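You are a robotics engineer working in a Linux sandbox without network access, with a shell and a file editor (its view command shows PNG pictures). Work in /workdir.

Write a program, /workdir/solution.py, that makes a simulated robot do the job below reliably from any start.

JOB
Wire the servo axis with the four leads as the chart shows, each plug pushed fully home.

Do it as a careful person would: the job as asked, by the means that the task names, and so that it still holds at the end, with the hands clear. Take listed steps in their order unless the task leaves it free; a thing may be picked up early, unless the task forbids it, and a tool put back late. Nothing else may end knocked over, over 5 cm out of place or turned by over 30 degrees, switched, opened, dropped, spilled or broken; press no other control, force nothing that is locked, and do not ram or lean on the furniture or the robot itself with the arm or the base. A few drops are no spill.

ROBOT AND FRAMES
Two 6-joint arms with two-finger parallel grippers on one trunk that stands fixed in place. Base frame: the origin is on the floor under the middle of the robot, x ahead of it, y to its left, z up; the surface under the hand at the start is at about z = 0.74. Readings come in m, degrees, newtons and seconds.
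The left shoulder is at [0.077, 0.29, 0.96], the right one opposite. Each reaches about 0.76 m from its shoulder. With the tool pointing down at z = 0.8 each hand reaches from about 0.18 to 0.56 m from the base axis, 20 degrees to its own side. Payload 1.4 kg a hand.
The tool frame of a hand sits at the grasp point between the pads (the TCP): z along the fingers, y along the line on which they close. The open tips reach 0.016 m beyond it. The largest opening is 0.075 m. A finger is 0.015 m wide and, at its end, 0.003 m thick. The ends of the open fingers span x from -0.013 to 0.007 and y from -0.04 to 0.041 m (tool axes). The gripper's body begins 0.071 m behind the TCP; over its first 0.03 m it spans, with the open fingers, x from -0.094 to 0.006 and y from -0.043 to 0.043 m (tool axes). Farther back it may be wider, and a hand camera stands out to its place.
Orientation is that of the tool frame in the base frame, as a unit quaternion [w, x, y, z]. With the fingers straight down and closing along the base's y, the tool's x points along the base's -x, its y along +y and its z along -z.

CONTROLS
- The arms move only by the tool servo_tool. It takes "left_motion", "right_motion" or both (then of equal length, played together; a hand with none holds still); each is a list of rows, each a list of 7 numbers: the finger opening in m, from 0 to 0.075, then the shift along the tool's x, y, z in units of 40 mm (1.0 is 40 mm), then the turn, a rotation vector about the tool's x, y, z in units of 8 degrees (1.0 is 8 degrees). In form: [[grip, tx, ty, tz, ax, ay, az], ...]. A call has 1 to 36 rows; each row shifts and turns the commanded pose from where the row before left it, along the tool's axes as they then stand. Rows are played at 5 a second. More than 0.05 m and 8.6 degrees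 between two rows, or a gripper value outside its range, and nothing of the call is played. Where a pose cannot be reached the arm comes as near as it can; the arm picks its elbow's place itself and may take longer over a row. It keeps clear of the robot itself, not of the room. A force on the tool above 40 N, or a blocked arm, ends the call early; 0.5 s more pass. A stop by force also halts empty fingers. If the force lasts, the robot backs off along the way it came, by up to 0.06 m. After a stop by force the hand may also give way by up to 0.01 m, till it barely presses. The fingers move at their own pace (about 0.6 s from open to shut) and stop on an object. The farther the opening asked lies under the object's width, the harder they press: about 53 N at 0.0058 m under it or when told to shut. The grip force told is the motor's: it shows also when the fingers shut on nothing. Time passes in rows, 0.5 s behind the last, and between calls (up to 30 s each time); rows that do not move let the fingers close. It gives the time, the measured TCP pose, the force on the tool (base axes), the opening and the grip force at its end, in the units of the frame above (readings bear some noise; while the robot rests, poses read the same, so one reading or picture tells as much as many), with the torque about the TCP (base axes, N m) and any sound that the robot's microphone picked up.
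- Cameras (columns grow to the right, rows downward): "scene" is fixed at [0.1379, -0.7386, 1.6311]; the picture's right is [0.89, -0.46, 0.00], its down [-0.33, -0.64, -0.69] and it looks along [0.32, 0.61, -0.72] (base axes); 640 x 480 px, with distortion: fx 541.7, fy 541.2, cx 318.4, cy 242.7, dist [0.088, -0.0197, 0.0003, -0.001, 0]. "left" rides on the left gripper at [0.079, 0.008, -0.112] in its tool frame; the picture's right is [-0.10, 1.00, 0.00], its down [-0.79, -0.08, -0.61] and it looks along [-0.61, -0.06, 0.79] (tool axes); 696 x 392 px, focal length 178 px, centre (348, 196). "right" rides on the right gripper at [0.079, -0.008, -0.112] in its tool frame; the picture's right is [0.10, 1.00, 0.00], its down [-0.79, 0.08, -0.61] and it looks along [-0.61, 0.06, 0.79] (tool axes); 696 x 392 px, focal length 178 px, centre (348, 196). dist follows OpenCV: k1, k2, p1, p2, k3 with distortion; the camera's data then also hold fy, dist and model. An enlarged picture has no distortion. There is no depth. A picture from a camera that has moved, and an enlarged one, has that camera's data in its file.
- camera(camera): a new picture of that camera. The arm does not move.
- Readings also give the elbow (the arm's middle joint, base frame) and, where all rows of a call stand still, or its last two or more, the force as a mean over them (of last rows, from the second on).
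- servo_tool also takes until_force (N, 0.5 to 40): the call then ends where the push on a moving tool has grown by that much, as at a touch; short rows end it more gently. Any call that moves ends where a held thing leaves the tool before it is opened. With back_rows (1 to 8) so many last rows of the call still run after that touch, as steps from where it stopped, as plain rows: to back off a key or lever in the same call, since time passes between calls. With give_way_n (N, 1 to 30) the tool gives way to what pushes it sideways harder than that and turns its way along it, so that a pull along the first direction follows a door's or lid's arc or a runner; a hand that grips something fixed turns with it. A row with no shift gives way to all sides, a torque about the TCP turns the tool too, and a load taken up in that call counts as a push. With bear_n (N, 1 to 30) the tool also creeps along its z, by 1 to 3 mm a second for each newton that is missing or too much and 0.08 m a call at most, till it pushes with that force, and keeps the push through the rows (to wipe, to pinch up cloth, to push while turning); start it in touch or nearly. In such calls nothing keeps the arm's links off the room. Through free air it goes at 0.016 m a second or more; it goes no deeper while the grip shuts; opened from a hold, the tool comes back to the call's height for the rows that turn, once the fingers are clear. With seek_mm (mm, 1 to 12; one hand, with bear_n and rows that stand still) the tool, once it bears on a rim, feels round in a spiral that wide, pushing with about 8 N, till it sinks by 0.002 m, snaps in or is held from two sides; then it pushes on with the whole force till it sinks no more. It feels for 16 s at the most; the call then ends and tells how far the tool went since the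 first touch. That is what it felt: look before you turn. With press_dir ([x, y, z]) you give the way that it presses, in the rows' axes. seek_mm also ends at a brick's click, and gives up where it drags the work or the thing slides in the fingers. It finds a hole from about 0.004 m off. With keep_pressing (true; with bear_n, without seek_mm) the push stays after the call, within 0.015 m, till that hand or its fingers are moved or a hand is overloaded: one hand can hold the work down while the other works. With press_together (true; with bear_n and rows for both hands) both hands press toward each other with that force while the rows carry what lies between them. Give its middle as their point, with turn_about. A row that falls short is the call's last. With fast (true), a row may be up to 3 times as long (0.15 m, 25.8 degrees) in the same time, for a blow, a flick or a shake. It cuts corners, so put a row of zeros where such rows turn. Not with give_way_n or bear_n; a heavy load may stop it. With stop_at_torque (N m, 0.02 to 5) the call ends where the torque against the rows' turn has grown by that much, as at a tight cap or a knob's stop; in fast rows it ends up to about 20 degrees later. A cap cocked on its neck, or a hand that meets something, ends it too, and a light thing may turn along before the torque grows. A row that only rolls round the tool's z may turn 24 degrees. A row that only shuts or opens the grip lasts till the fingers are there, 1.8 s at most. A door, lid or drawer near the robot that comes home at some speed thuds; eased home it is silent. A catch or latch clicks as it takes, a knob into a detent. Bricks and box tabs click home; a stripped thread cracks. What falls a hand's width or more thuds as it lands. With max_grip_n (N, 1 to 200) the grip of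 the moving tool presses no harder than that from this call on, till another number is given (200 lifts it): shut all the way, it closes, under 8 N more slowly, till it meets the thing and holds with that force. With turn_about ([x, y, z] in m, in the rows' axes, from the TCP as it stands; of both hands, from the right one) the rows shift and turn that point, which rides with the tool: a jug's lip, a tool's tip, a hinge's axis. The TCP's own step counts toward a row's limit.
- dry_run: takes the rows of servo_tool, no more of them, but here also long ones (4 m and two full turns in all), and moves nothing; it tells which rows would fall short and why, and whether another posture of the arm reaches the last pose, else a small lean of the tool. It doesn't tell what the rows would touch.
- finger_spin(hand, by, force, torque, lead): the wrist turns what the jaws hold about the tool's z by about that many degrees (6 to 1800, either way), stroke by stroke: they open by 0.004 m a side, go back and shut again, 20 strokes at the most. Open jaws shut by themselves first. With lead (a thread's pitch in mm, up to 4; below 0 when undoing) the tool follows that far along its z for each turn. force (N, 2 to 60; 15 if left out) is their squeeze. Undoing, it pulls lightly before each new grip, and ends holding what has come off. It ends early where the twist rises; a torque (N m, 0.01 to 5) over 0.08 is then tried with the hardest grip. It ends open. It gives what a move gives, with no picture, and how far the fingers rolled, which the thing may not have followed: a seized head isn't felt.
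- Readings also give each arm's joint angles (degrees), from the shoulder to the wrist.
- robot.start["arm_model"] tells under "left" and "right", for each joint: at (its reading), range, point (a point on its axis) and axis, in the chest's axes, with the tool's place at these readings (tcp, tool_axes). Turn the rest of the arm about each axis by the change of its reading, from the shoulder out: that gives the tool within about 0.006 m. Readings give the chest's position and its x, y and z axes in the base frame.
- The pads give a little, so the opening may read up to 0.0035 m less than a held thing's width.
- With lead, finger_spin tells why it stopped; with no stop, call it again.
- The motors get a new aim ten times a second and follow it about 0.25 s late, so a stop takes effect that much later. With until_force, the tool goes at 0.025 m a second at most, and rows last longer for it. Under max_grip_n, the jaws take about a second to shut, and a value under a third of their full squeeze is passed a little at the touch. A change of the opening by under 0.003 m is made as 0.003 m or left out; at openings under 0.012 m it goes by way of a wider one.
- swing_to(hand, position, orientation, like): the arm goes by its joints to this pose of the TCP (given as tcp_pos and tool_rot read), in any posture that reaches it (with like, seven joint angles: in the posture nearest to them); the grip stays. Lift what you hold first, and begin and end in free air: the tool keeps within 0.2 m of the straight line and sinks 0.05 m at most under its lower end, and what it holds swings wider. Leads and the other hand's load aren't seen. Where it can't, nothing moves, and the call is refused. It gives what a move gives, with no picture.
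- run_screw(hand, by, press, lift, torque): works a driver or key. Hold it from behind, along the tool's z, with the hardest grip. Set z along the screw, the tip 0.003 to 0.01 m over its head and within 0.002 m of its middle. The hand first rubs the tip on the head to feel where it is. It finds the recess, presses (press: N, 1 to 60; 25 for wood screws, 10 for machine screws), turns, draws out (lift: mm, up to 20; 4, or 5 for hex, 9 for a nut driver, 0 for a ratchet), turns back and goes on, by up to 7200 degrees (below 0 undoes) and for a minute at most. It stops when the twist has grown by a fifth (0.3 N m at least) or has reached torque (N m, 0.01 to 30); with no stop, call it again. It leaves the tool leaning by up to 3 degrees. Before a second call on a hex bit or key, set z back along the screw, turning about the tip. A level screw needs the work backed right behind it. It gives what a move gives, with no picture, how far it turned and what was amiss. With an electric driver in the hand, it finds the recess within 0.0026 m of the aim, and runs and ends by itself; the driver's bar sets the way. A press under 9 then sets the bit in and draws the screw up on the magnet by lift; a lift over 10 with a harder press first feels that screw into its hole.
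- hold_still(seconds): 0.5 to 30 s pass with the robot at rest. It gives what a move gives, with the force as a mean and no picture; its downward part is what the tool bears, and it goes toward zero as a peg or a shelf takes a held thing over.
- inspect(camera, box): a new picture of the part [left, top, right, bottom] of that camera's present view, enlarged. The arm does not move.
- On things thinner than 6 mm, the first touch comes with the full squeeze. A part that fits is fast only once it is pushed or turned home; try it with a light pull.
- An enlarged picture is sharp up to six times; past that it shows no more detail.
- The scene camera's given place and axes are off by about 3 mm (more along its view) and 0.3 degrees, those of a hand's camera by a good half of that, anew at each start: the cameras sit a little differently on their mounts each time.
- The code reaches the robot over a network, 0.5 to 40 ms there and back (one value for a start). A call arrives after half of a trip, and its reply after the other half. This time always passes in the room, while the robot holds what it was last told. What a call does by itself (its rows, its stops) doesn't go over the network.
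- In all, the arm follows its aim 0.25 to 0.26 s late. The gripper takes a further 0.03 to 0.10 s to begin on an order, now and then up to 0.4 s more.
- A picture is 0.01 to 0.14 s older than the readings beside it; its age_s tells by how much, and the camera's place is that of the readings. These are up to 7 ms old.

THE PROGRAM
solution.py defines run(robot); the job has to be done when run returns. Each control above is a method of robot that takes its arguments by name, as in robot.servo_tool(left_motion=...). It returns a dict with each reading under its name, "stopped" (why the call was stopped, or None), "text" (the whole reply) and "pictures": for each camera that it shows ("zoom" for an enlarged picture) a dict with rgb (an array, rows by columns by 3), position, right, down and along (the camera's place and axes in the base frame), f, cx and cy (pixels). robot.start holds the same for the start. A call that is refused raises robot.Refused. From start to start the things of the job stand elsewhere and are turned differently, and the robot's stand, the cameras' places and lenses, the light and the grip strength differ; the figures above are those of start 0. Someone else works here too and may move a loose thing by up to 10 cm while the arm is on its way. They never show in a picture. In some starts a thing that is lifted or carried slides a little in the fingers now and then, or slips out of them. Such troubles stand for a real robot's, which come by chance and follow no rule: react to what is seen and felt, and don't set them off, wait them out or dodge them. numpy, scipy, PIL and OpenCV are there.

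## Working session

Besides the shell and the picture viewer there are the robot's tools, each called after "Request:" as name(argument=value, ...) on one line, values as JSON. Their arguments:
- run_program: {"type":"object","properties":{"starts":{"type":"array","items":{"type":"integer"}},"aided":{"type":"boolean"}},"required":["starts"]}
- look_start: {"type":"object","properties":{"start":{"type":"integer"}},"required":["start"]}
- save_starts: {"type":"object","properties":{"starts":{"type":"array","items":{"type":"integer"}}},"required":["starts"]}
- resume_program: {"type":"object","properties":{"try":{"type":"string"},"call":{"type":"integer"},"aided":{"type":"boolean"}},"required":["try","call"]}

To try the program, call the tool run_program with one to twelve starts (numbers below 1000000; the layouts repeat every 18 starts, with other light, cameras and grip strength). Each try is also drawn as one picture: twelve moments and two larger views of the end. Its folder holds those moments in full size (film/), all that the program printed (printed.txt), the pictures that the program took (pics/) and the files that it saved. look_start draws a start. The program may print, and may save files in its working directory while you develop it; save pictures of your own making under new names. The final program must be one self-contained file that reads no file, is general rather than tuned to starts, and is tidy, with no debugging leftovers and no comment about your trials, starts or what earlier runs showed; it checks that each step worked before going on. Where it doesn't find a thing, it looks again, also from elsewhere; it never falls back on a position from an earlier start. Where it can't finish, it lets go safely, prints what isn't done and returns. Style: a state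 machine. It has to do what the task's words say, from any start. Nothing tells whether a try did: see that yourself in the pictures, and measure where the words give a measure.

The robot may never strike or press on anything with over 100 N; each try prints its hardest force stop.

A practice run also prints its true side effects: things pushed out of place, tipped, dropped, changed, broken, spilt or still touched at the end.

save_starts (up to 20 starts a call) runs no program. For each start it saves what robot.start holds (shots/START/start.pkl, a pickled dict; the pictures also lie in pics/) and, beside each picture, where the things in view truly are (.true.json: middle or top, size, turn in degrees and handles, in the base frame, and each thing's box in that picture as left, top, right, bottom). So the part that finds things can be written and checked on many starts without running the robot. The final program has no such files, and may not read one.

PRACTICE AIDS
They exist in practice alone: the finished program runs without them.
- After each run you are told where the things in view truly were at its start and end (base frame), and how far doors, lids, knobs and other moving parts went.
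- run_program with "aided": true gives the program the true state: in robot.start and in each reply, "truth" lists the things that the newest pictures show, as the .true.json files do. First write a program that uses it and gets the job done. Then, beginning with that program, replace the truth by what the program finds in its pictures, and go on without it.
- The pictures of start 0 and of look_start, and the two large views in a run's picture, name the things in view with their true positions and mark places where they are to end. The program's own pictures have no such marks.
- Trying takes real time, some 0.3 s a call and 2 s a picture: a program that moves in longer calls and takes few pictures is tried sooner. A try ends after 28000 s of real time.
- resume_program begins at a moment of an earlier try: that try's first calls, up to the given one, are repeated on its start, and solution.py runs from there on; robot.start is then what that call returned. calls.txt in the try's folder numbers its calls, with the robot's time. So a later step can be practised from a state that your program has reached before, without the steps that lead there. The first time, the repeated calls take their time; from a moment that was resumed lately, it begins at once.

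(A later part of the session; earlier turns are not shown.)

```bash
cd /workdir; ls; wc -l src/*.py dev/*.py
```

```text
dev
pics
runs
shots
solution.py
src
start0
v
   150 src/10_geometry.py
    67 src/20_view.py
   182 src/30_panel.py
   320 src/40_plug.py
    46 src/42_chart.py
    53 src/45_room.py
   156 src/50_arm.py
   108 src/60_plan.py
   435 src/70_job.py
    58 dev/base.py
    21 dev/cal0.py
    36 dev/cal1.py
     8 dev/cal2.py
    87 dev/cal3.py
    25 dev/cal4.py
    35 dev/cal5.py
    20 dev/cal6.py
    28 dev/cal7.py
   104 dev/devlog.py
    22 dev/e1.py
    20 dev/e10.py
    81 dev/e11.py
    84 dev/e12.py
    82 dev/e13.py
    48 dev/e14.py
    38 dev/e15.py
    18 dev/e16.py
    30 dev/e2.py
    18 dev/e3.py
    33 dev/e4.py
    18 dev/e5.py
    54 dev/e6.py
    67 dev/e7.py
    17 dev/e8.py
    67 dev/e9.py
    43 dev/lib.py
    13 dev/mont.py
     1 dev/p1.py
     3 dev/p2.py
    26 dev/reach.py
    37 dev/t_dims.py
    11 dev/t_disc.py
    32 dev/t_err.py
    28 dev/t_find.py
    26 dev/t_fric.py
    22 dev/t_held.py
     5 dev/t_held2.py
    20 dev/t_heldset.py
    13 dev/t_lie.py
    69 dev/t_model.py
    22 dev/t_panel.py
    32 dev/t_panel2.py
    17 dev/t_plan.py
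    13 dev/t_plug0.py
    10 dev/t_show.py
    19 dev/t_stiff.py
    14 dev/t_stiff2.py
    35 dev/x1.py
    39 dev/x2.py
  3186 total
```

```bash
cd /workdir; cat src/10_geometry.py src/20_view.py src/30_panel.py
```

```text
import cv2
import numpy as np
from PIL import Image, ImageDraw, ImageFont
from scipy.optimize import least_squares
from scipy.spatial import ConvexHull
from scipy.spatial.distance import cdist
from scipy.spatial.transform import Rotation

MM = 0.001
DEG = np.pi / 180
TABLE_Z = 0.74


# ---------------------------------------------------------------- geometry

def turn(vector):
    return cv2.Rodrigues(np.asarray(vector, float))[0]


def turn_vector(matrix):
    return Rotation.from_matrix(matrix[:3, :3]).as_rotvec()


def pose(place=(0, 0, 0), axes=np.eye(3)):
    result = np.eye(4)
    result[:3, :3], result[:3, 3] = axes, place
    return result


def inverse(frame):
    return pose(-frame[:3, :3].T @ frame[:3, 3], frame[:3, :3].T)


def rigid(frame):
    """The pose without the rounding errors that repeated products leave in its axes."""
    return pose(frame[:3, 3], turn(turn_vector(frame)))


def carry(frame, points):
    return np.asarray(points, float) @ frame[:3, :3].T + frame[:3, 3]


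def level(heading, pitch=0.0, roll=0.0):
    """Axes with x along the heading, raised by pitch and rolled about itself."""
    return turn([0, 0, heading]) @ turn([0, -pitch, 0]) @ turn([roll, 0, 0])


def heading_of(frame):
    return np.arctan2(frame[1, 0], frame[0, 0])


def wrap(angle):
    return (angle + np.pi) % (2 * np.pi) - np.pi


def tool_axes(heading, tilt=0.0, lean=0.0):
    """Fingers down, tilted toward the heading and leaning sideways; the camera is behind them."""
    return level(heading, 0, lean) @ turn([0, -tilt, 0]) @ np.diag([-1.0, 1.0, -1.0])


def gap(first, second):
    """Distance and angle between two poses."""
    return (np.linalg.norm(first[:3, 3] - second[:3, 3]),
            np.linalg.norm(turn_vector(first[:3, :3].T @ second[:3, :3])))


def blend(first, second, share):
    spin = turn_vector(first[:3, :3].T @ second[:3, :3])
    return pose(first[:3, 3] + share * (second[:3, 3] - first[:3, 3]), first[:3, :3] @ turn(share * spin))


def raised(frame, height):
    return pose([0, 0, height]) @ frame


def line(origin, *waypoints, pace):
    """Poses along straight lines through the waypoints, at most pace metres apart."""
    poses = []
    for target in waypoints:
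        distance, angle = gap(origin, target)
        count = max(1, int(np.ceil(max(distance / pace, angle / min(7.5 * DEG, 5 * pace)))))
        poses += [blend(origin, target, (i + 1) / count) for i in range(count)]
        origin = target
    return poses


class Kinematics:
    """Forward and inverse kinematics of one arm. Joint angles are as the motors read them."""

    STIFFNESS = np.array([80, 80, 80, 10.5, 9, 10])

    def __init__(self, model, chest):
        self.used = [i for i, (low, high) in enumerate(model["range"]) if high > low]
        self.zero = np.radians(model["at"])[self.used]
        self.low, self.high = np.radians(model["range"])[self.used].T
        self.points = carry(chest, model["point"])[self.used]
        axes = np.array(model["axis"])[self.used] @ chest[:3, :3].T
        self.axes = axes / np.linalg.norm(axes, axis=1, keepdims=True)
        tool = Rotation.from_matrix(np.array(model["tool_axes"]).T).as_matrix()
        self.tool = chest @ pose(model["tcp"], tool)
        self.offsets, self.footing = np.zeros(len(self.used)), np.eye(4)

    def chain(self, angles, frame):
        points, axes = [], []
        for point, axis, change in zip(self.points, self.axes, angles - self.zero):
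            points.append(frame[:3, :3] @ point + frame[:3, 3])
            axes.append(frame[:3, :3] @ axis)
            spin = turn(axis * change)
            frame = frame @ pose(point - spin @ point, spin)
        return frame @ self.tool, np.array(points), np.array(axes)

    def forward(self, angles):
        """The tool's true pose, and each joint's point and axis."""
        return self.chain(angles + self.offsets, self.footing)

    def shift(self, angles, change):
        """The motion of the tool that goes with that change of the joints."""
        return self.forward(angles + change)[0] @ inverse(self.forward(angles)[0])

    def misreading(self, angles):
        """What turns a true pose of the tool into the one that the motors read."""
        return self.chain(angles, np.eye(4))[0] @ inverse(self.forward(angles)[0])

    def lead(self, angles, force, at):
        """How far the soft joints must be aimed ahead to press with that force at that point."""
        _, points, axes = self.forward(angles)
        return np.sum(axes * np.cross(at - points, force), axis=1) / self.STIFFNESS

    def solve(self, target, angles):
        """Joint angles for the tool pose, starting from the given ones, or None."""
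        for _ in range(30):
            tool, points, axes = self.forward(angles)
            error = np.r_[target[:3, 3] - tool[:3, 3],
                          0.2 * cv2.Rodrigues(target[:3, :3] @ tool[:3, :3].T)[0].ravel()]
            if np.linalg.norm(error) < 0.3 * MM:
                return angles
            jacobian = np.c_[np.cross(axes, tool[:3, 3] - points), 0.2 * axes].T
            step = np.linalg.solve(jacobian.T @ jacobian + 1e-4 * np.eye(len(angles)), jacobian.T @ error)
            angles = np.clip(angles + step * min(1.0, 0.4 / np.abs(step).max()), self.low, self.high)
        return None

    def posture(self, target):
        """Joint angles for the tool pose, wherever the arm stands now, or None."""
        bearing, known = (np.arctan2(*(point - self.points[0])[1::-1]) for point in (target[:3, 3], self.points[3]))
        base = self.zero[0] + self.axes[0, 2] * wrap(bearing - known)
        return self.solve(target, np.r_[base, np.radians([30, 90, 50, 90, 0])])

    def margin(self, angles):
        """How far the posture is from the nearest joint stop and from a stretched or folded elbow."""
        return min(np.min(angles - self.low), np.min(self.high - angles), angles[2] - 12 * DEG, 165 * DEG - angles[2])


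# ---------------------------------------------------------------- pictures and pose fitting

class View:
    """One undistorted picture. Poses of things in it are given in the camera's frame."""

    def __init__(self, picture, balance=np.ones(3)):
        self.rgb = picture["rgb"].astype(np.float32) * balance.astype(np.float32)
        self.f = picture["f"]
        self.centre = np.array([picture["cx"], picture["cy"]]) - 0.5
        self.size = np.array(self.rgb.shape[1::-1])
        axes = np.c_[picture["right"], picture["down"], picture["along"]]
        self.camera = pose(picture["position"], Rotation.from_matrix(axes).as_matrix())
        self.grey = cv2.cvtColor(self.rgb, cv2.COLOR_RGB2GRAY)

    def pixels(self, frame, points):
        seen = carry(frame, points)
        return self.f * seen[..., :2] / np.maximum(seen[..., 2:], 0.01) + self.centre

    def holds(self, pixels, border=0):
        return np.all((pixels >= border) & (pixels <= self.size - 1 - border), axis=-1)

    def ray(self, pixel):
        flat = (np.asarray(pixel) - self.centre) / self.f
        return np.concatenate([flat, np.ones_like(flat[..., :1])], axis=-1)

    def on_level(self, pixels, height):
        """Where the pixels' rays meet the level plane at that height, in the base frame."""
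        rays = self.ray(pixels) @ self.camera[:3, :3].T
        return self.camera[:3, 3] + rays * (height - self.camera[2, 3]) / np.minimum(rays[..., 2:], -0.02)


def sample(image, pixels):
    pixels = pixels.astype(np.float32)
    return cv2.remap(image, pixels[..., 0], pixels[..., 1], cv2.INTER_LINEAR, borderMode=cv2.BORDER_REPLICATE)


def peak_shift(before, at, after):
    """Where the parabola through three values peaks, from the middle one."""
    return np.clip(0.5 * (before - after) / np.minimum(before + after - 2 * at, -1e-9), -0.5, 0.5)


def fit_pose(view, frame, points, targets, normals, weights, scale, prior):
    """Move the frame till its points meet the targets along the normals; outliers count little.

    prior is (pose, six standard deviations along and about that pose's axes). Gives the frame
    and the points' misses in pixels.
    """
    expected, spread = rigid(prior[0]), prior[1]
    offset = inverse(expected) @ frame
    drift = np.r_[offset[:3, 3], turn_vector(offset)]
    for _ in range(8):
        seen = carry(frame, points)
        miss = np.sum(normals * (view.pixels(frame, points) - targets), axis=1)
        slope = np.c_[normals, -np.sum(normals * seen[:, :2], axis=1) / seen[:, 2]]
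        slope = slope * (view.f / seen[:, 2:]) @ expected[:3, :3]
        jacobian = np.c_[slope, np.cross(points @ turn(drift[3:]).T, slope)]
        trust = weights / (scale ** 2 + miss ** 2) / (1 + (miss / (3 * scale)) ** 2)
        drift -= np.linalg.solve(jacobian.T @ (jacobian * trust[:, None]) + np.diag(spread ** -2.0),
                                 jacobian.T @ (trust * miss) + drift / spread ** 2)
        frame = expected @ pose(drift[:3], turn(drift[3:]))
    return frame, np.sum(normals * (view.pixels(frame, points) - targets), axis=1)


def spread_of(millimetres, degrees):
    return np.r_[np.broadcast_to(millimetres, 3) * MM, np.broadcast_to(degrees, 3) * DEG]


# ---------------------------------------------------------------- the devices' front panel
# The four fronts lie in one plane. Its frame has x into the devices, y to the left and z up,
# with the origin in the drive's middle socket. The tables below are in millimetres.

SOCKET_HEIGHT = 45 * MM
# left edge, right edge, grey of the front, grey of its lettering
FRONTS = ((308, 234, 85, 200), (220, 126, 175, 40), (112, -112, 68, 205), (-126, -210, 48, 215))
# left edge, right edge, depth, height of the top
CASES = ((308, 234, 112, 35), (220, 126, 102, 35), (112, -112, 122, 35), (102, -102, 116, 45), (-126, -210, 135, 42))
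ROW_MIDDLE, ROW_HALF = 49 * MM, 259 * MM
OPENINGS = {"red": (18.0, 9.9), "green": (13.7, 9.9), "yellow": (17.0, 7.3), "orange": (13.7, 13.7)}
SOCKETS = {
    "supply OUT": (271, "red"),
    "controller PC": (195, "green"),
    "controller NET": (151, "green"),
    "drive 24 V": (86, "red"),
    "drive IN": (43, "green"),
    "drive OUT": (0, "green"),
    "drive ENC": (-43, "yellow"),
    "drive MOTOR": (-86, "orange"),
    "motor ENC": (-146, "yellow"),
    "motor MOTOR": (-190, "orange"),
}
# word, left end, right end, height of its middle, height of its letters
WORDS = (
    ("OUT", 282.3, 259.4, 21.2, 7.7), ("PC", 201.9, 187.9, 21.2, 7.7), ("NET", 161.7, 139.9, 21.2, 7.7),
    ("24 V", 97.4, 74.7, 21.2, 7.7), ("IN", 47.9, 38.2, 21.1, 7.7), ("OUT", 11.3, -11.6, 21.2, 7.7),
    ("ENC", -32, -54.2, 21.2, 7.7), ("MOTOR", -68.2, -104.3, 21.1, 7),
    ("ENC", -135, -157.3, 21.2, 7.7), ("MOTOR", -172.2, -208.3, 21.1, 7),
    ("POWER", 303.5, 273, -28.6, 5.8), ("SUPPLY", 270.2, 238.2, -28.7, 5.8),
    ("CONTROLLER", 214.7, 131.3, -28.7, 8.3), ("AXIS", 46.3, 9, -28.8, 11.4),
    ("DRIVE", 2.7, -45.7, -28.8, 11.4), ("SERVO", -130.2, -165, -28.8, 7),
    ("MOTOR", -168.9, -205.6, -28.8, 7),
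)
# the typeface: where a letter's ink begins and ends, and how far the next letter begins
LETTERS = {
    "A": (5, 142, 148), "C": (8, 140, 148), "D": (14, 139, 148), "E": (14, 129, 137), "I": (14, 43, 57),
    "L": (14, 119, 125), "M": (14, 157, 171), "N": (14, 134, 148), "O": (8, 151, 159), "P": (14, 130, 137),
    "R": (14, 144, 148), "S": (6, 129, 137), "T": (2, 123, 125), "U": (12, 135, 148), "V": (1, 135, 137),
    "W": (0, 193, 193), "X": (2, 135, 137), "Y": (3, 133, 137), "2": (7, 106, 114), "4": (3, 113, 114),
    " ": (0, 0, 57),
}
KERNING = {"TO": -4, "LY": -19, "RV": -4}


def blue_patches(view):
    """The pixels of the picture's largest blue patches."""
    hue, saturation, value = cv2.split(cv2.cvtColor(view.rgb, cv2.COLOR_RGB2HSV))
    blue = ((np.abs(hue - 218) < 28) & (saturation > 0.3) & (value > 25)).astype(np.uint8)
    _, labels, stats, _ = cv2.connectedComponentsWithStats(blue)
    return [np.argwhere(labels == label)[:, ::-1] for label in 1 + np.argsort(-stats[1:, cv2.CC_STAT_AREA])[:4]]


class Panel:
    """A drawing of the fronts, and the search for it in pictures."""

    LEFT, TOP, WIDTH, HEIGHT, FINE = 330, 45, 560, 100, 10

    def __init__(self):
        self.drawing = np.full((self.HEIGHT * self.FINE, self.WIDTH * self.FINE), 60, np.float32)
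        self.words, self.marks, self.scaled = [], [], {}
        for left, right, grey, _ in FRONTS:
            self.patch(left, right, 0, 80)[:] = grey
        for word in WORDS:
            self.write(*word)
        for place, colour in SOCKETS.values():
            self.outline(place, colour)

    def patch(self, left, right, middle, height):
        x0, x1, y0, y1 = (int(round(self.FINE * v)) for v in (
            self.LEFT - left, self.LEFT - right, self.TOP - middle - height / 2, self.TOP - middle + height / 2))
        return self.drawing[y0:y1, x0:x1]

    def write(self, word, left, right, middle, height):
        font = ImageFont.load_default(100)
        ink = next(front[3] for front in FRONTS if front[0] > left > front[1])
        starts = np.cumsum([0] + [LETTERS[a][2] + KERNING.get(a + b, 0) for a, b in zip(word, word[1:])])
        spans = starts[:, None] + np.array([LETTERS[letter][:2] for letter in word])
        spans = np.interp(spans, (spans[0, 0], spans[-1, 1]), (left, right))
        self.words.append(((left + right) / 2, middle, left - right + 3, height + 4))
        for letter, (begin, end) in zip(word, spans):
            if letter == " ":
                continue
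            image = Image.new("L", (160, 160))
            ImageDraw.Draw(image).text((20, 20), letter, 255, font, stroke_width=3)
            patch = self.patch(begin, end, middle, height)
            cover = cv2.resize(np.array(image.crop(image.getbbox()), np.float32) / 255, patch.shape[::-1],
                               interpolation=cv2.INTER_AREA)
            patch += cover * (ink - patch)
            self.marks.append(((begin + end) / 2, middle, max(begin - end + 2, 7), height + 3))

    def outline(self, place, colour):
        width, height = OPENINGS[colour]
        patch = self.patch(place + 12, place - 12, 0, 24)
        z, y = np.abs(np.indices(patch.shape) + 0.5 - 12 * self.FINE) / self.FINE
        beyond = np.hypot(y, z) - width / 2 if colour == "orange" else np.maximum(y - width / 2, z - height / 2)
        patch += np.clip(0.5 + (0.33 - beyond) * self.FINE, 0, 1) * (min(150, 260 - 0.8 * patch.max()) - patch)
        patch += np.clip(0.5 - (0.33 + beyond) * self.FINE, 0, 1) * (42 - patch)
        self.marks.append((place, 0, width + 3, height + 3))

    def match(self, view, frame, boxes, reach, fine, least):
        """Find each box of the drawing within reach mm of where the frame puts it.

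        Gives the boxes' middles on the panel, their pixels in the picture and their likeness.
        """
        if fine not in self.scaled:
            size = (int(self.WIDTH * fine), int(self.HEIGHT * fine))
            self.scaled[fine] = cv2.GaussianBlur(cv2.resize(self.drawing, size, interpolation=cv2.INTER_AREA),
                                                 (0, 0), 0.7)
        points, pixels, scores = [], [], []
        ry, rz = np.ceil(np.broadcast_to(reach, 2) * fine).astype(int)
        for y, z, width, height in boxes:
            corners = np.array([(0, y + a * width / 2, z + b * height / 2) for a in (-1, 1) for b in (-1, 1)]) * MM
            if not view.holds(view.pixels(frame, corners), -min(ry, rz) / 2).all():
                continue
            x0, x1 = (int(round((self.LEFT - y + a * width / 2) * fine)) for a in (-1, 1))
            y0, y1 = (int(round((self.TOP - z + a * height / 2) * fine)) for a in (-1, 1))
            ys, zs = np.meshgrid(self.LEFT - (np.arange(x0 - ry, x1 + ry) + 0.5) / fine,
                                 self.TOP - (np.arange(y0 - rz, y1 + rz) + 0.5) / fine)
            flat = sample(view.grey, view.pixels(frame, np.stack([0 * ys, ys, zs], -1) * MM))
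            score = cv2.matchTemplate(cv2.GaussianBlur(flat, (0, 0), 0.6), self.scaled[fine][y0:y1, x0:x1],
                                      cv2.TM_CCOEFF_NORMED)
            _, best, _, (a, b) = cv2.minMaxLoc(score)
            if best < least or not (0 < a < 2 * ry and 0 < b < 2 * rz):
                continue
            shift = np.array([0, a - ry + peak_shift(*score[b, a - 1:a + 2]),
                              b - rz + peak_shift(*score[b - 1:b + 2, a])]) / fine
            points.append(np.array([0, y, z]) * MM)
            pixels.append(view.pixels(frame, points[-1] - shift * MM))
            scores.append(best)
        return np.reshape(points, (-1, 3)), np.reshape(pixels, (-1, 2)), np.array(scores)

    @staticmethod
    def adjust(view, frame, points, pixels, scores, scale, prior):
        normals = np.tile(np.eye(2), (len(points), 1))
        weights = np.repeat(scores ** 4 * np.where(points[:, 2] == 0, 4.0, 1.0), 2)
        for widen in (6, 2.5, 1):
            frame, miss = fit_pose(view, frame, np.repeat(points, 2, 0), np.repeat(pixels, 2, 0), normals,
                                   weights, scale * widen, prior)
        return frame, np.hypot(*miss.reshape(-1, 2).T) < 3 * scale

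    def locate(self, view, guess, reach, doubt):
        """The panel's pose in the view and the points on it that bear this out; None if not found.

        reach is how many mm the guess may be off along the panel, doubt how many degrees it may be turned.
        """
        axis = inverse(guess) @ np.r_[view.ray(view.size / 2), 0]
        eye = inverse(guess)[:3, 3]
        aim = np.array([0, np.clip(eye[1] - eye[0] * axis[1] / max(axis[0], 0.3), -0.2, 0.3), 0])
        sharpness = view.f * MM / carry(guess, aim)[2]
        centred = guess @ pose(aim)
        prior = (centred, spread_of(np.max(reach) + 3, doubt))
        fine = float(np.clip(np.round(2 * sharpness) / 2, 1.5, 4))
        stages = [(self.marks, 3.0, fine, 0.7, 0.35), (self.marks, 1.2, fine, 0.75, 0.15)]
        if np.max(reach) > 3:
            stages[:0] = [(self.words, reach, 1.0, 0.6, 1.5), (self.words, 6.0, 1.5, 0.6, 0.7)]
        frame, backed = centred, None
        for boxes, search, scale, least, noise in stages:
            points, pixels, scores = self.match(view, frame @ pose(-aim), boxes, search, scale, least)
            if len(points) == 0:
                continue
            frame, good = self.adjust(view, frame, points - aim, pixels, scores, max(noise * sharpness, 0.25), prior)
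            backed = points[good]
        if backed is None or len(backed) < 6:
            return None
        return frame @ pose(-aim), backed

    def discover(self, view):
        """Like locate, but with no guess: it starts from the long blue front of the drive."""
        best = None
        for pixels in blue_patches(view)[:2]:
            middle = np.median(view.on_level(pixels, TABLE_Z + 0.04)[:, :2], axis=0)
            if not 0.2 < middle[0] < 0.8:
                continue
            for heading in np.arange(-32, 33, 8) * DEG:
                guess = pose([*middle, TABLE_Z + SOCKET_HEIGHT], level(heading))
                found = self.locate(view, inverse(view.camera) @ guess, (45, 25), 6)
                if found and (best is None or len(found[1]) > len(best[1])):
                    best = found
        return best and self.locate(view, best[0], 3, 5)
```

```bash
cd /workdir; cat src/40_plug.py
```

```text
# ---------------------------------------------------------------- the plugs
# A plug's frame has x along its nose, y across its width and z up, with the origin in the
# shoulder that lies against the panel once it is home. Sizes are in millimetres.

def box(begin, end, width, height, rounding=0.0):
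    corners = np.array([(x, a * (width / 2 - rounding), b * (height / 2 - rounding))
                        for x in (begin + rounding, end - rounding) for a in (-1, 1) for b in (-1, 1)])
    if rounding:
        octant = np.array([(a, b, 4 - a - b) for a in range(5) for b in range(5 - a)], float)
        octant *= rounding / np.linalg.norm(octant, axis=1, keepdims=True)
        corners = np.concatenate([corner + octant * np.sign(corner - corners.mean(0)) for corner in corners])
    return corners * MM


def lathe(*rings):
    """A round part from its rings, each as its place along x and its diameter."""
    around = np.linspace(0, 2 * np.pi, 32, endpoint=False)
    return np.concatenate([np.c_[np.full(32, x), d / 2 * np.cos(around), d / 2 * np.sin(around)]
                           for x, d in rings]) * MM


class Part:
    """A convex piece of a plug; look is "colour", "black" or "plain"."""

    def __init__(self, points, look):
        self.points, self.look = points, look
        self.planes = np.unique(ConvexHull(points).equations.round(6), axis=0)

    def hides(self, eye, points, grown):
        """Which points the part, grown by that much, hides from the eye."""
        start = self.planes[:, :3] @ eye + self.planes[:, 3] - grown
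        rate = (points - eye) @ self.planes[:, :3].T
        with np.errstate(divide="ignore", invalid="ignore"):
            crossing = -start / rate
        enters = np.where(rate < 0, crossing, 0).max(axis=1)
        leaves = np.where(rate > 0, crossing, 1).min(axis=1)
        return enters < leaves


class Kind:
    """The shape and colour of one lead's plugs."""

    def __init__(self, name, hues, tint, body, nose, *trim, is_round=False):
        self.name, self.hues, self.tint, self.is_round = name, hues, np.array(tint, np.float32), is_round
        self.width, self.height = np.ptp(body.points[:, 1:], axis=0)
        self.length, self.nose = -body.points[:, 0].min(), nose.points[:, 0].max()
        self.middle = np.array([-self.length / 2, 0, 0])
        rear = -self.length / MM
        self.parts = [body, nose, Part(lathe((rear, 8.2), (rear - 10.2, 5.6)), "black"), *trim]
        self.corners = box(rear, self.nose / MM, self.width / MM, self.height / MM)
        face = body.points[body.points[:, 0] < 0.7 * MM - self.length] * (0, 1, 1)
        self.rims = [Part(np.concatenate([face - [self.length + x, 0, 0] for x in (0, 0.1 * MM)]), "colour"),
                     Part(lathe((rear - 10.2, 5.6), (rear - 10.3, 5.6)), "black")]
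        self.cable = Part(lathe((rear - 10.2, 4), (rear - 22, 4)), "colour")

    def mask(self, view):
        """Where the picture has this lead's colour."""
        hue, saturation, value = cv2.split(cv2.cvtColor(view.rgb, cv2.COLOR_RGB2HSV))
        low, high = self.hues
        vivid = (saturation > np.interp(value, (215, 245), (0.45, 0.22))) & (saturation * value > 22)
        coloured = ((hue - low) % 360 < high - low) & vivid
        return cv2.morphologyEx(coloured.astype(np.uint8), cv2.MORPH_CLOSE, np.ones((3, 3)))


KINDS = {kind.name: kind for kind in (
    Kind("red", (-20, 11), (1, -0.5, -0.5),
         Part(box(-28, 0, 22, 16, 2), "colour"), Part(box(0, 9.5, 16, 8.3), "colour")),
    Kind("green", (100, 165), (-0.6, 1, -0.4),
         Part(box(-28, 0, 15, 15, 2), "colour"), Part(box(0, 12.5, 12, 8.2), "plain")),
    Kind("yellow", (39, 68), (0.5, 0.5, -1),
         Part(box(-32, 0, 26, 15, 2), "colour"), Part(box(0, 8.5, 15, 5.7), "plain")),
    Kind("orange", (12, 38), (1, -0.2, -0.8),
         Part(lathe((-34, 14), (-23.8, 20), (-8.8, 20)), "colour"), Part(lathe((0, 11.8), (11.5, 11.8)), "plain"),
         Part(lathe((-8.8, 20.2), (-0.4, 20.2)), "plain"), is_round=True),
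)}


def outline_points(view, frame, kind, *more):
    """Points on the visible outlines of a plug's parts, their outward normals in the picture, and their parts."""
    eye = inverse(frame)[:3, 3]
    points, normals, owners = [], [], []
    for index, part in enumerate([*kind.parts, *more]):
        pixels = view.pixels(frame, part.points)
        ring = cv2.convexHull(pixels.astype(np.float32), returnPoints=False).ravel()
        after = np.roll(ring, -1)
        edges = pixels[after] - pixels[ring]
        lengths = np.maximum(np.hypot(*edges.T), 1e-9)
        ends = np.cumsum(lengths)
        stations = np.arange(0.5, ends[-1], max(2.0, view.f / np.linalg.norm(eye) * 0.7 * MM))
        on = np.searchsorted(ends, stations)
        share = ((ends[on] - stations) / lengths[on])[:, None]
        found = share * part.points[ring[on]] + (1 - share) * part.points[after[on]]
        outward = edges[on][:, ::-1] * (1, -1) / lengths[on, None]
        outward *= np.sign(np.sum(outward * (pixels[ring[on]] - pixels.mean(0)), axis=1))[:, None]
        nearer = found + 0.6 * MM * (eye - found) / np.linalg.norm(eye)
        free = np.ones(len(found), bool)
        for other in kind.parts:
            if other is not part:
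                free &= ~other.hides(eye, nearer, 0.1 * MM)
        points.append(found[free])
        normals.append(outward[free])
        owners.append(np.full(free.sum(), index))
    return np.concatenate(points), np.concatenate(normals), np.concatenate(owners)


def find_edges(view, frame, kind, reach):
    """Look across the plug's outline for the picture's edges, up to reach pixels to either side.

    Gives the outline's points, normals and parts, the edges' pixels and how clear each edge is (0 to 1).
    """
    points, normals, owners = outline_points(view, frame, kind)
    pixels = view.pixels(frame, points)
    inside = view.holds(pixels, 3)
    points, normals, owners, pixels = points[inside], normals[inside], owners[inside], pixels[inside]
    if len(points) == 0:
        return points, normals, owners, pixels, np.zeros(0)
    steps = np.arange(-int(reach) - 4, int(reach) + 5)
    lines = pixels[:, None] + steps[:, None] * normals[:, None]
    along = (normals[:, ::-1] * (1, -1))[:, None]
    rgb = sum(sample(view.rgb, lines + side * along) for side in (-1, 0, 1)) / 3
    rgb = cv2.GaussianBlur(rgb, (5, 1), 0.9)
    outer, inner = rgb[:, 3:-1] + rgb[:, 4:], rgb[:, 1:-3] + rgb[:, :-4]
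    total = (outer + inner).mean(axis=2) + 40
    tinted = (inner - outer) @ kind.tint / total
    darker = (outer - inner).max(axis=2) / total * (inner.max(axis=2) < 1.1 * inner.min(axis=2) + 60)
    changed = np.abs((outer - inner).mean(axis=2)) / total
    looks = np.array([part.look for part in kind.parts])[owners][:, None]
    strength = np.where(looks == "colour", tinted, np.where(looks == "black", darker, changed))
    offsets = steps[2:-2]
    peaks = (strength[:, 1:-1] >= strength[:, :-2]) & (strength[:, 1:-1] >= strength[:, 2:])
    best = 1 + np.argmax(peaks * strength[:, 1:-1] / (1 + (offsets[1:-1] / reach) ** 2), axis=1)
    rows = np.arange(len(points))
    height = strength[rows, best]
    found = offsets[best] + peak_shift(strength[rows, best - 1], height, strength[rows, best + 1])
    clear = np.clip((height - 0.03) / 0.15, 0, 1) * peaks[rows, best - 1]
    return points, normals, owners, pixels + found[:, None] * normals, clear


def track_plug(view, frame, kind, prior, reach):
    """Fit the plug to the picture from a pose that is up to reach metres off.

    Gives the pose, and for the body and the nose the share of its visible outline that lies on an edge.
    """
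    sharpness = view.f / frame[2, 3]
    last = max(1.5, 0.5 * MM * sharpness)
    for search in np.r_[np.geomspace(max(reach * sharpness, last), last, 5), last]:
        points, normals, owners, targets, clear = find_edges(view, frame, kind, search)
        if np.sum(owners == 0) < 8:
            return frame, 0.0, 0.0
        plain = np.array([part.look == "plain" for part in kind.parts])[owners]
        weights = clear * np.where(plain, 0.5 if search < 1.5 * MM * sharpness else 0.1, 1.0) / 4
        frame, miss = fit_pose(view, frame, points, targets, normals, weights, max(search / 4, 0.5), prior)
    borne = np.clip(3 * clear, 0, 1) * (np.abs(miss) < last)
    return frame, borne[owners == 0].mean(), (borne[owners == 1].sum() + 4) / (np.sum(owners == 1) + 8)


def hull_of(pixels):
    """The centre and area of the pixels' convex hull."""
    moments = cv2.moments(cv2.convexHull(pixels.astype(np.float32)))
    area = max(moments["m00"], 1.0)
    return np.array([moments["m10"], moments["m01"]]) / area, area


class Blob:
    """A patch of a lead's colour that is thick enough to be a plug, and the fitting of a plug to it."""

    def __init__(self, view, kind, coloured, patch):
        self.view, self.kind = view, kind
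        self.pixel, self.area = hull_of(np.argwhere(patch)[:, ::-1])
        brightness = view.rgb.max(axis=2)
        dark = brightness < 0.4 * np.percentile(brightness[patch], 70)
        own = (coloured > 0) & ~dark
        self.gains = {"colour": 2.0 * own - 1 - dark, "black": 2.0 * dark - 1 - own, "plain": -1.0 * own}

    def likeness(self, frame):
        """How well the plug's parts and its cable cover pixels of their own look; about 1 at best."""
        view, parts = self.view, self.kind.parts + [self.kind.cable]
        hulls = [cv2.convexHull(view.pixels(frame, part.points).astype(np.float32))[:, 0] for part in parts]
        low = np.clip(np.floor(np.concatenate(hulls).min(axis=0)), 0, view.size - 1).astype(int)
        high = np.clip(np.ceil(np.concatenate(hulls).max(axis=0)) + 1, low + 1, view.size).astype(int)
        labels = np.full((high - low)[::-1], 255, np.uint8)
        eye = inverse(frame)[:3, 3]
        for index in np.argsort([-abs(eye[0] - part.points[:, 0].mean()) for part in parts]):
            cv2.fillConvexPoly(labels, np.round(8 * (hulls[index] - low)).astype(np.int32), int(index), shift=3)
        window = np.s_[low[1]:high[1], low[0]:high[0]]
        return sum(self.gains[part.look][window][labels == index].sum() * (1 if index < 2 else 1.5)
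                   for index, part in enumerate(parts)) / self.area

    def guess(self, axes, distance):
        """The plug's pose in the view if it has these axes there and is about that far from the camera."""
        ray = self.view.ray(self.pixel)
        frame = pose(ray * distance / np.linalg.norm(ray), axes) @ pose(-self.kind.middle)
        points = np.concatenate([part.points for part in self.kind.parts if part.look == "colour"])
        centre, area = hull_of(self.view.pixels(frame, points))
        middle = carry(frame, self.kind.middle)
        frame[:3, 3] += (ray - self.view.ray(centre)) * middle[2]
        frame[:3, 3] += middle * (np.clip(np.sqrt(area / self.area), 0.92, 1.05) - 1)
        return frame

    def fit(self, guesses, spread, tries=3):
        """The best of the fits from the likeliest guesses, as its score, pose in the view and support."""
        fits = []
        for guess in sorted(guesses, key=self.likeness, reverse=True)[:tries]:
            frame, body, nose = track_plug(self.view, guess, self.kind, (guess, spread), 5 * MM)
            fits.append((self.likeness(frame) + body + 0.4 * nose, frame, body))
        return max(fits, key=lambda fit: fit[0])


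def inside_by(mask):
    return cv2.distanceTransform(mask.astype(np.uint8), cv2.DIST_L2, 5)


def find_blobs(view, kind, depth):
    """The blobs of that kind's colour, given about how far along the view's axis each pixel's plug would be."""
    coloured, pixel_size = kind.mask(view), depth / view.f
    if not coloured.any():
        return []
    enclosed = inside_by(inside_by(coloured == 0) * pixel_size < 4.5 * MM) * pixel_size > 4.5 * MM
    sleeve = enclosed & (view.rgb.max(axis=2) < 0.5 * np.median(view.rgb[coloured > 0].max(axis=1)))
    thickness = inside_by((coloured > 0) | sleeve) * pixel_size
    count, labels = cv2.connectedComponents((thickness > 0.3 * kind.height).astype(np.uint8))
    cores = [core for core in (labels == label for label in range(1, count))
             if 0.36 * kind.height < thickness[core].max() < 25 * MM]
    return [Blob(view, kind, coloured, (thickness > 0) & (inside_by(~core) * pixel_size < 0.4 * kind.height))
            for core in cores]


def blobs_on_table(view, kind):
    """The blobs that may be plugs on the table, each with its place in the base frame."""
    spots = view.on_level(np.indices(view.grey.shape)[::-1].transpose(1, 2, 0), TABLE_Z + kind.height / 2)
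    on_table = (np.abs(spots[..., 0] - 0.52) < 0.34) & (np.abs(spots[..., 1]) < 0.8)
    blobs = find_blobs(view, kind, (spots - view.camera[:3, 3]) @ view.camera[:3, 2] * on_table)
    return [(blob, view.on_level(blob.pixel, TABLE_Z + kind.height / 2)) for blob in blobs]


def lying_plug(blob, place, expected=None):
    """The pose in the base frame of the plug that makes the blob, or None if none fits.

    An expected pose is tried first. Most plugs lie flat, so other attitudes have to fit clearly better.
    """
    camera, kind = blob.view.camera, blob.kind
    distance = np.linalg.norm(place - camera[:3, 3])

    def all_round(pitches, rolls):
        return [level(*np.radians([heading, pitch, roll])) for heading in range(0, 360, 15) for pitch in pitches
                for roll in rolls if roll == 0 or not kind.is_round]

    rounds = [(all_round([0], [0]), 0.0), (all_round([0], [90]), 0.06),
              (all_round([-25, 0, 25], [0, 35, 90, -35]), 0.12)]
    if expected is not None:
        rounds.insert(0, ([level(heading * DEG) @ expected[:3, :3] for heading in (-8, 0, 8)], -0.15))
    best, frame, support = 1.5, None, 0.0
    for attitudes, handicap in rounds:
        if attitudes and not (handicap > 0.1 and support > 0.9):
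            fit = blob.fit([blob.guess(camera[:3, :3].T @ axes, distance) for axes in attitudes], spread_of(8, 10))
            if fit[0] - handicap > best:
                best, frame, support = fit[0] - handicap, camera @ fit[1], fit[2]
    return frame


class Edges:
    """How clearly the picture changes across a direction: in any way, and away from a lead's colour."""

    def __init__(self, view, tint, blur):
        smooth = np.log(cv2.GaussianBlur(view.rgb, (0, 0), blur) + 12)
        down, right = (blur * np.gradient(smooth, axis=axis) for axis in (0, 1))
        self.tensor = np.dstack([(a * b).sum(axis=2) for a, b in ((right, right), (right, down), (down, down))])
        self.fading = -np.dstack([right @ tint, down @ tint])

    def across(self, pixels, normals):
        xx, xy, yy = np.moveaxis(sample(self.tensor, pixels), -1, 0)
        x, y = normals.T
        square = np.maximum(xx * x * x + 2 * xy * x * y + yy * y * y, 0)
        change = np.maximum(np.sqrt(square) - np.sqrt(np.maximum(xx + yy - square, 0)), 0)
        fading = np.sum(sample(self.fading, pixels) * normals, axis=-1)
        return change / (change + 0.06), np.maximum(fading / (np.abs(fading) + 0.02), -0.2)


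def held_plug(view, kind, expected):
    """The pose in the view of the plug between the fingers, and how clearly it shows (0 to 1).

    The pads keep it square, but it may have slid along them or turned about the grip.
    """
    def frame_at(x, pitch):
        return expected @ pose(kind.middle + [x, 0, 0], level(0, pitch)) @ pose(-kind.middle)

    best, sharpness = np.zeros(4), view.f / expected[2, 3]
    count = len(outline_points(view, expected, kind)[0])
    for blur, steps, halves in ((0.4, (3, 0.6, 0.6, 4), (2, 1, 16, 8)), (0.17, (1, 0.2, 0.2, 1), (3, 3, 6, 4))):
        edges = Edges(view, kind.tint, blur * MM * sharpness)
        xs, ys, zs, pitches = (middle + step * unit * np.arange(-half, half + 1)
                               for middle, step, half, unit in zip(best, steps, halves, (MM, MM, MM, DEG)))
        shifts = np.stack(np.meshgrid(0, ys, zs), -1).reshape(-1, 3)
        found = []
        for x in xs:
            for pitch in pitches:
                frame = frame_at(x, pitch)
                points, normals, owners = outline_points(view, frame, kind, *kind.rims)
                apart = cdist(*[view.pixels(frame, points)] * 2) > 1.2 * MM * sharpness
                single = np.all(apart | (owners[:, None] <= owners), axis=1)
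                pixels = view.pixels(expected, carry(inverse(expected) @ frame, points[single]) + shifts[:, None])
                change, fading = edges.across(pixels, normals[single])
                clear = np.where(owners[single] == 0, 0.3 * change + 0.7 * fading, change)
                scores = (clear - 0.25).sum(axis=1) / count
                doubt = 0.035 * np.log1p((x / 0.004) ** 2 + (shifts[:, 2] / 0.003) ** 2 + (pitch / (5 * DEG)) ** 2)
                index = np.argmax(scores - doubt)
                found.append((scores[index] - doubt[index], clear[index].mean(), x, *shifts[index, 1:], pitch))
        _, clarity, *best = max(found)
    return expected @ pose([0, *best[1:3]]) @ inverse(expected) @ frame_at(best[0], best[3]), clarity


def upright(plug, kind):
    """The plug's frame, rolled by quarter turns so that z points up, and whether the plug lies on its side."""
    roll = np.arctan2(plug[2, 1], plug[2, 2])
    if kind.is_round:
        return plug @ pose(axes=level(0, 0, -roll)), False
    quarters = round(roll / (90 * DEG))
    return plug @ pose(axes=level(0, 0, -quarters * 90 * DEG)), quarters % 2 == 1
```

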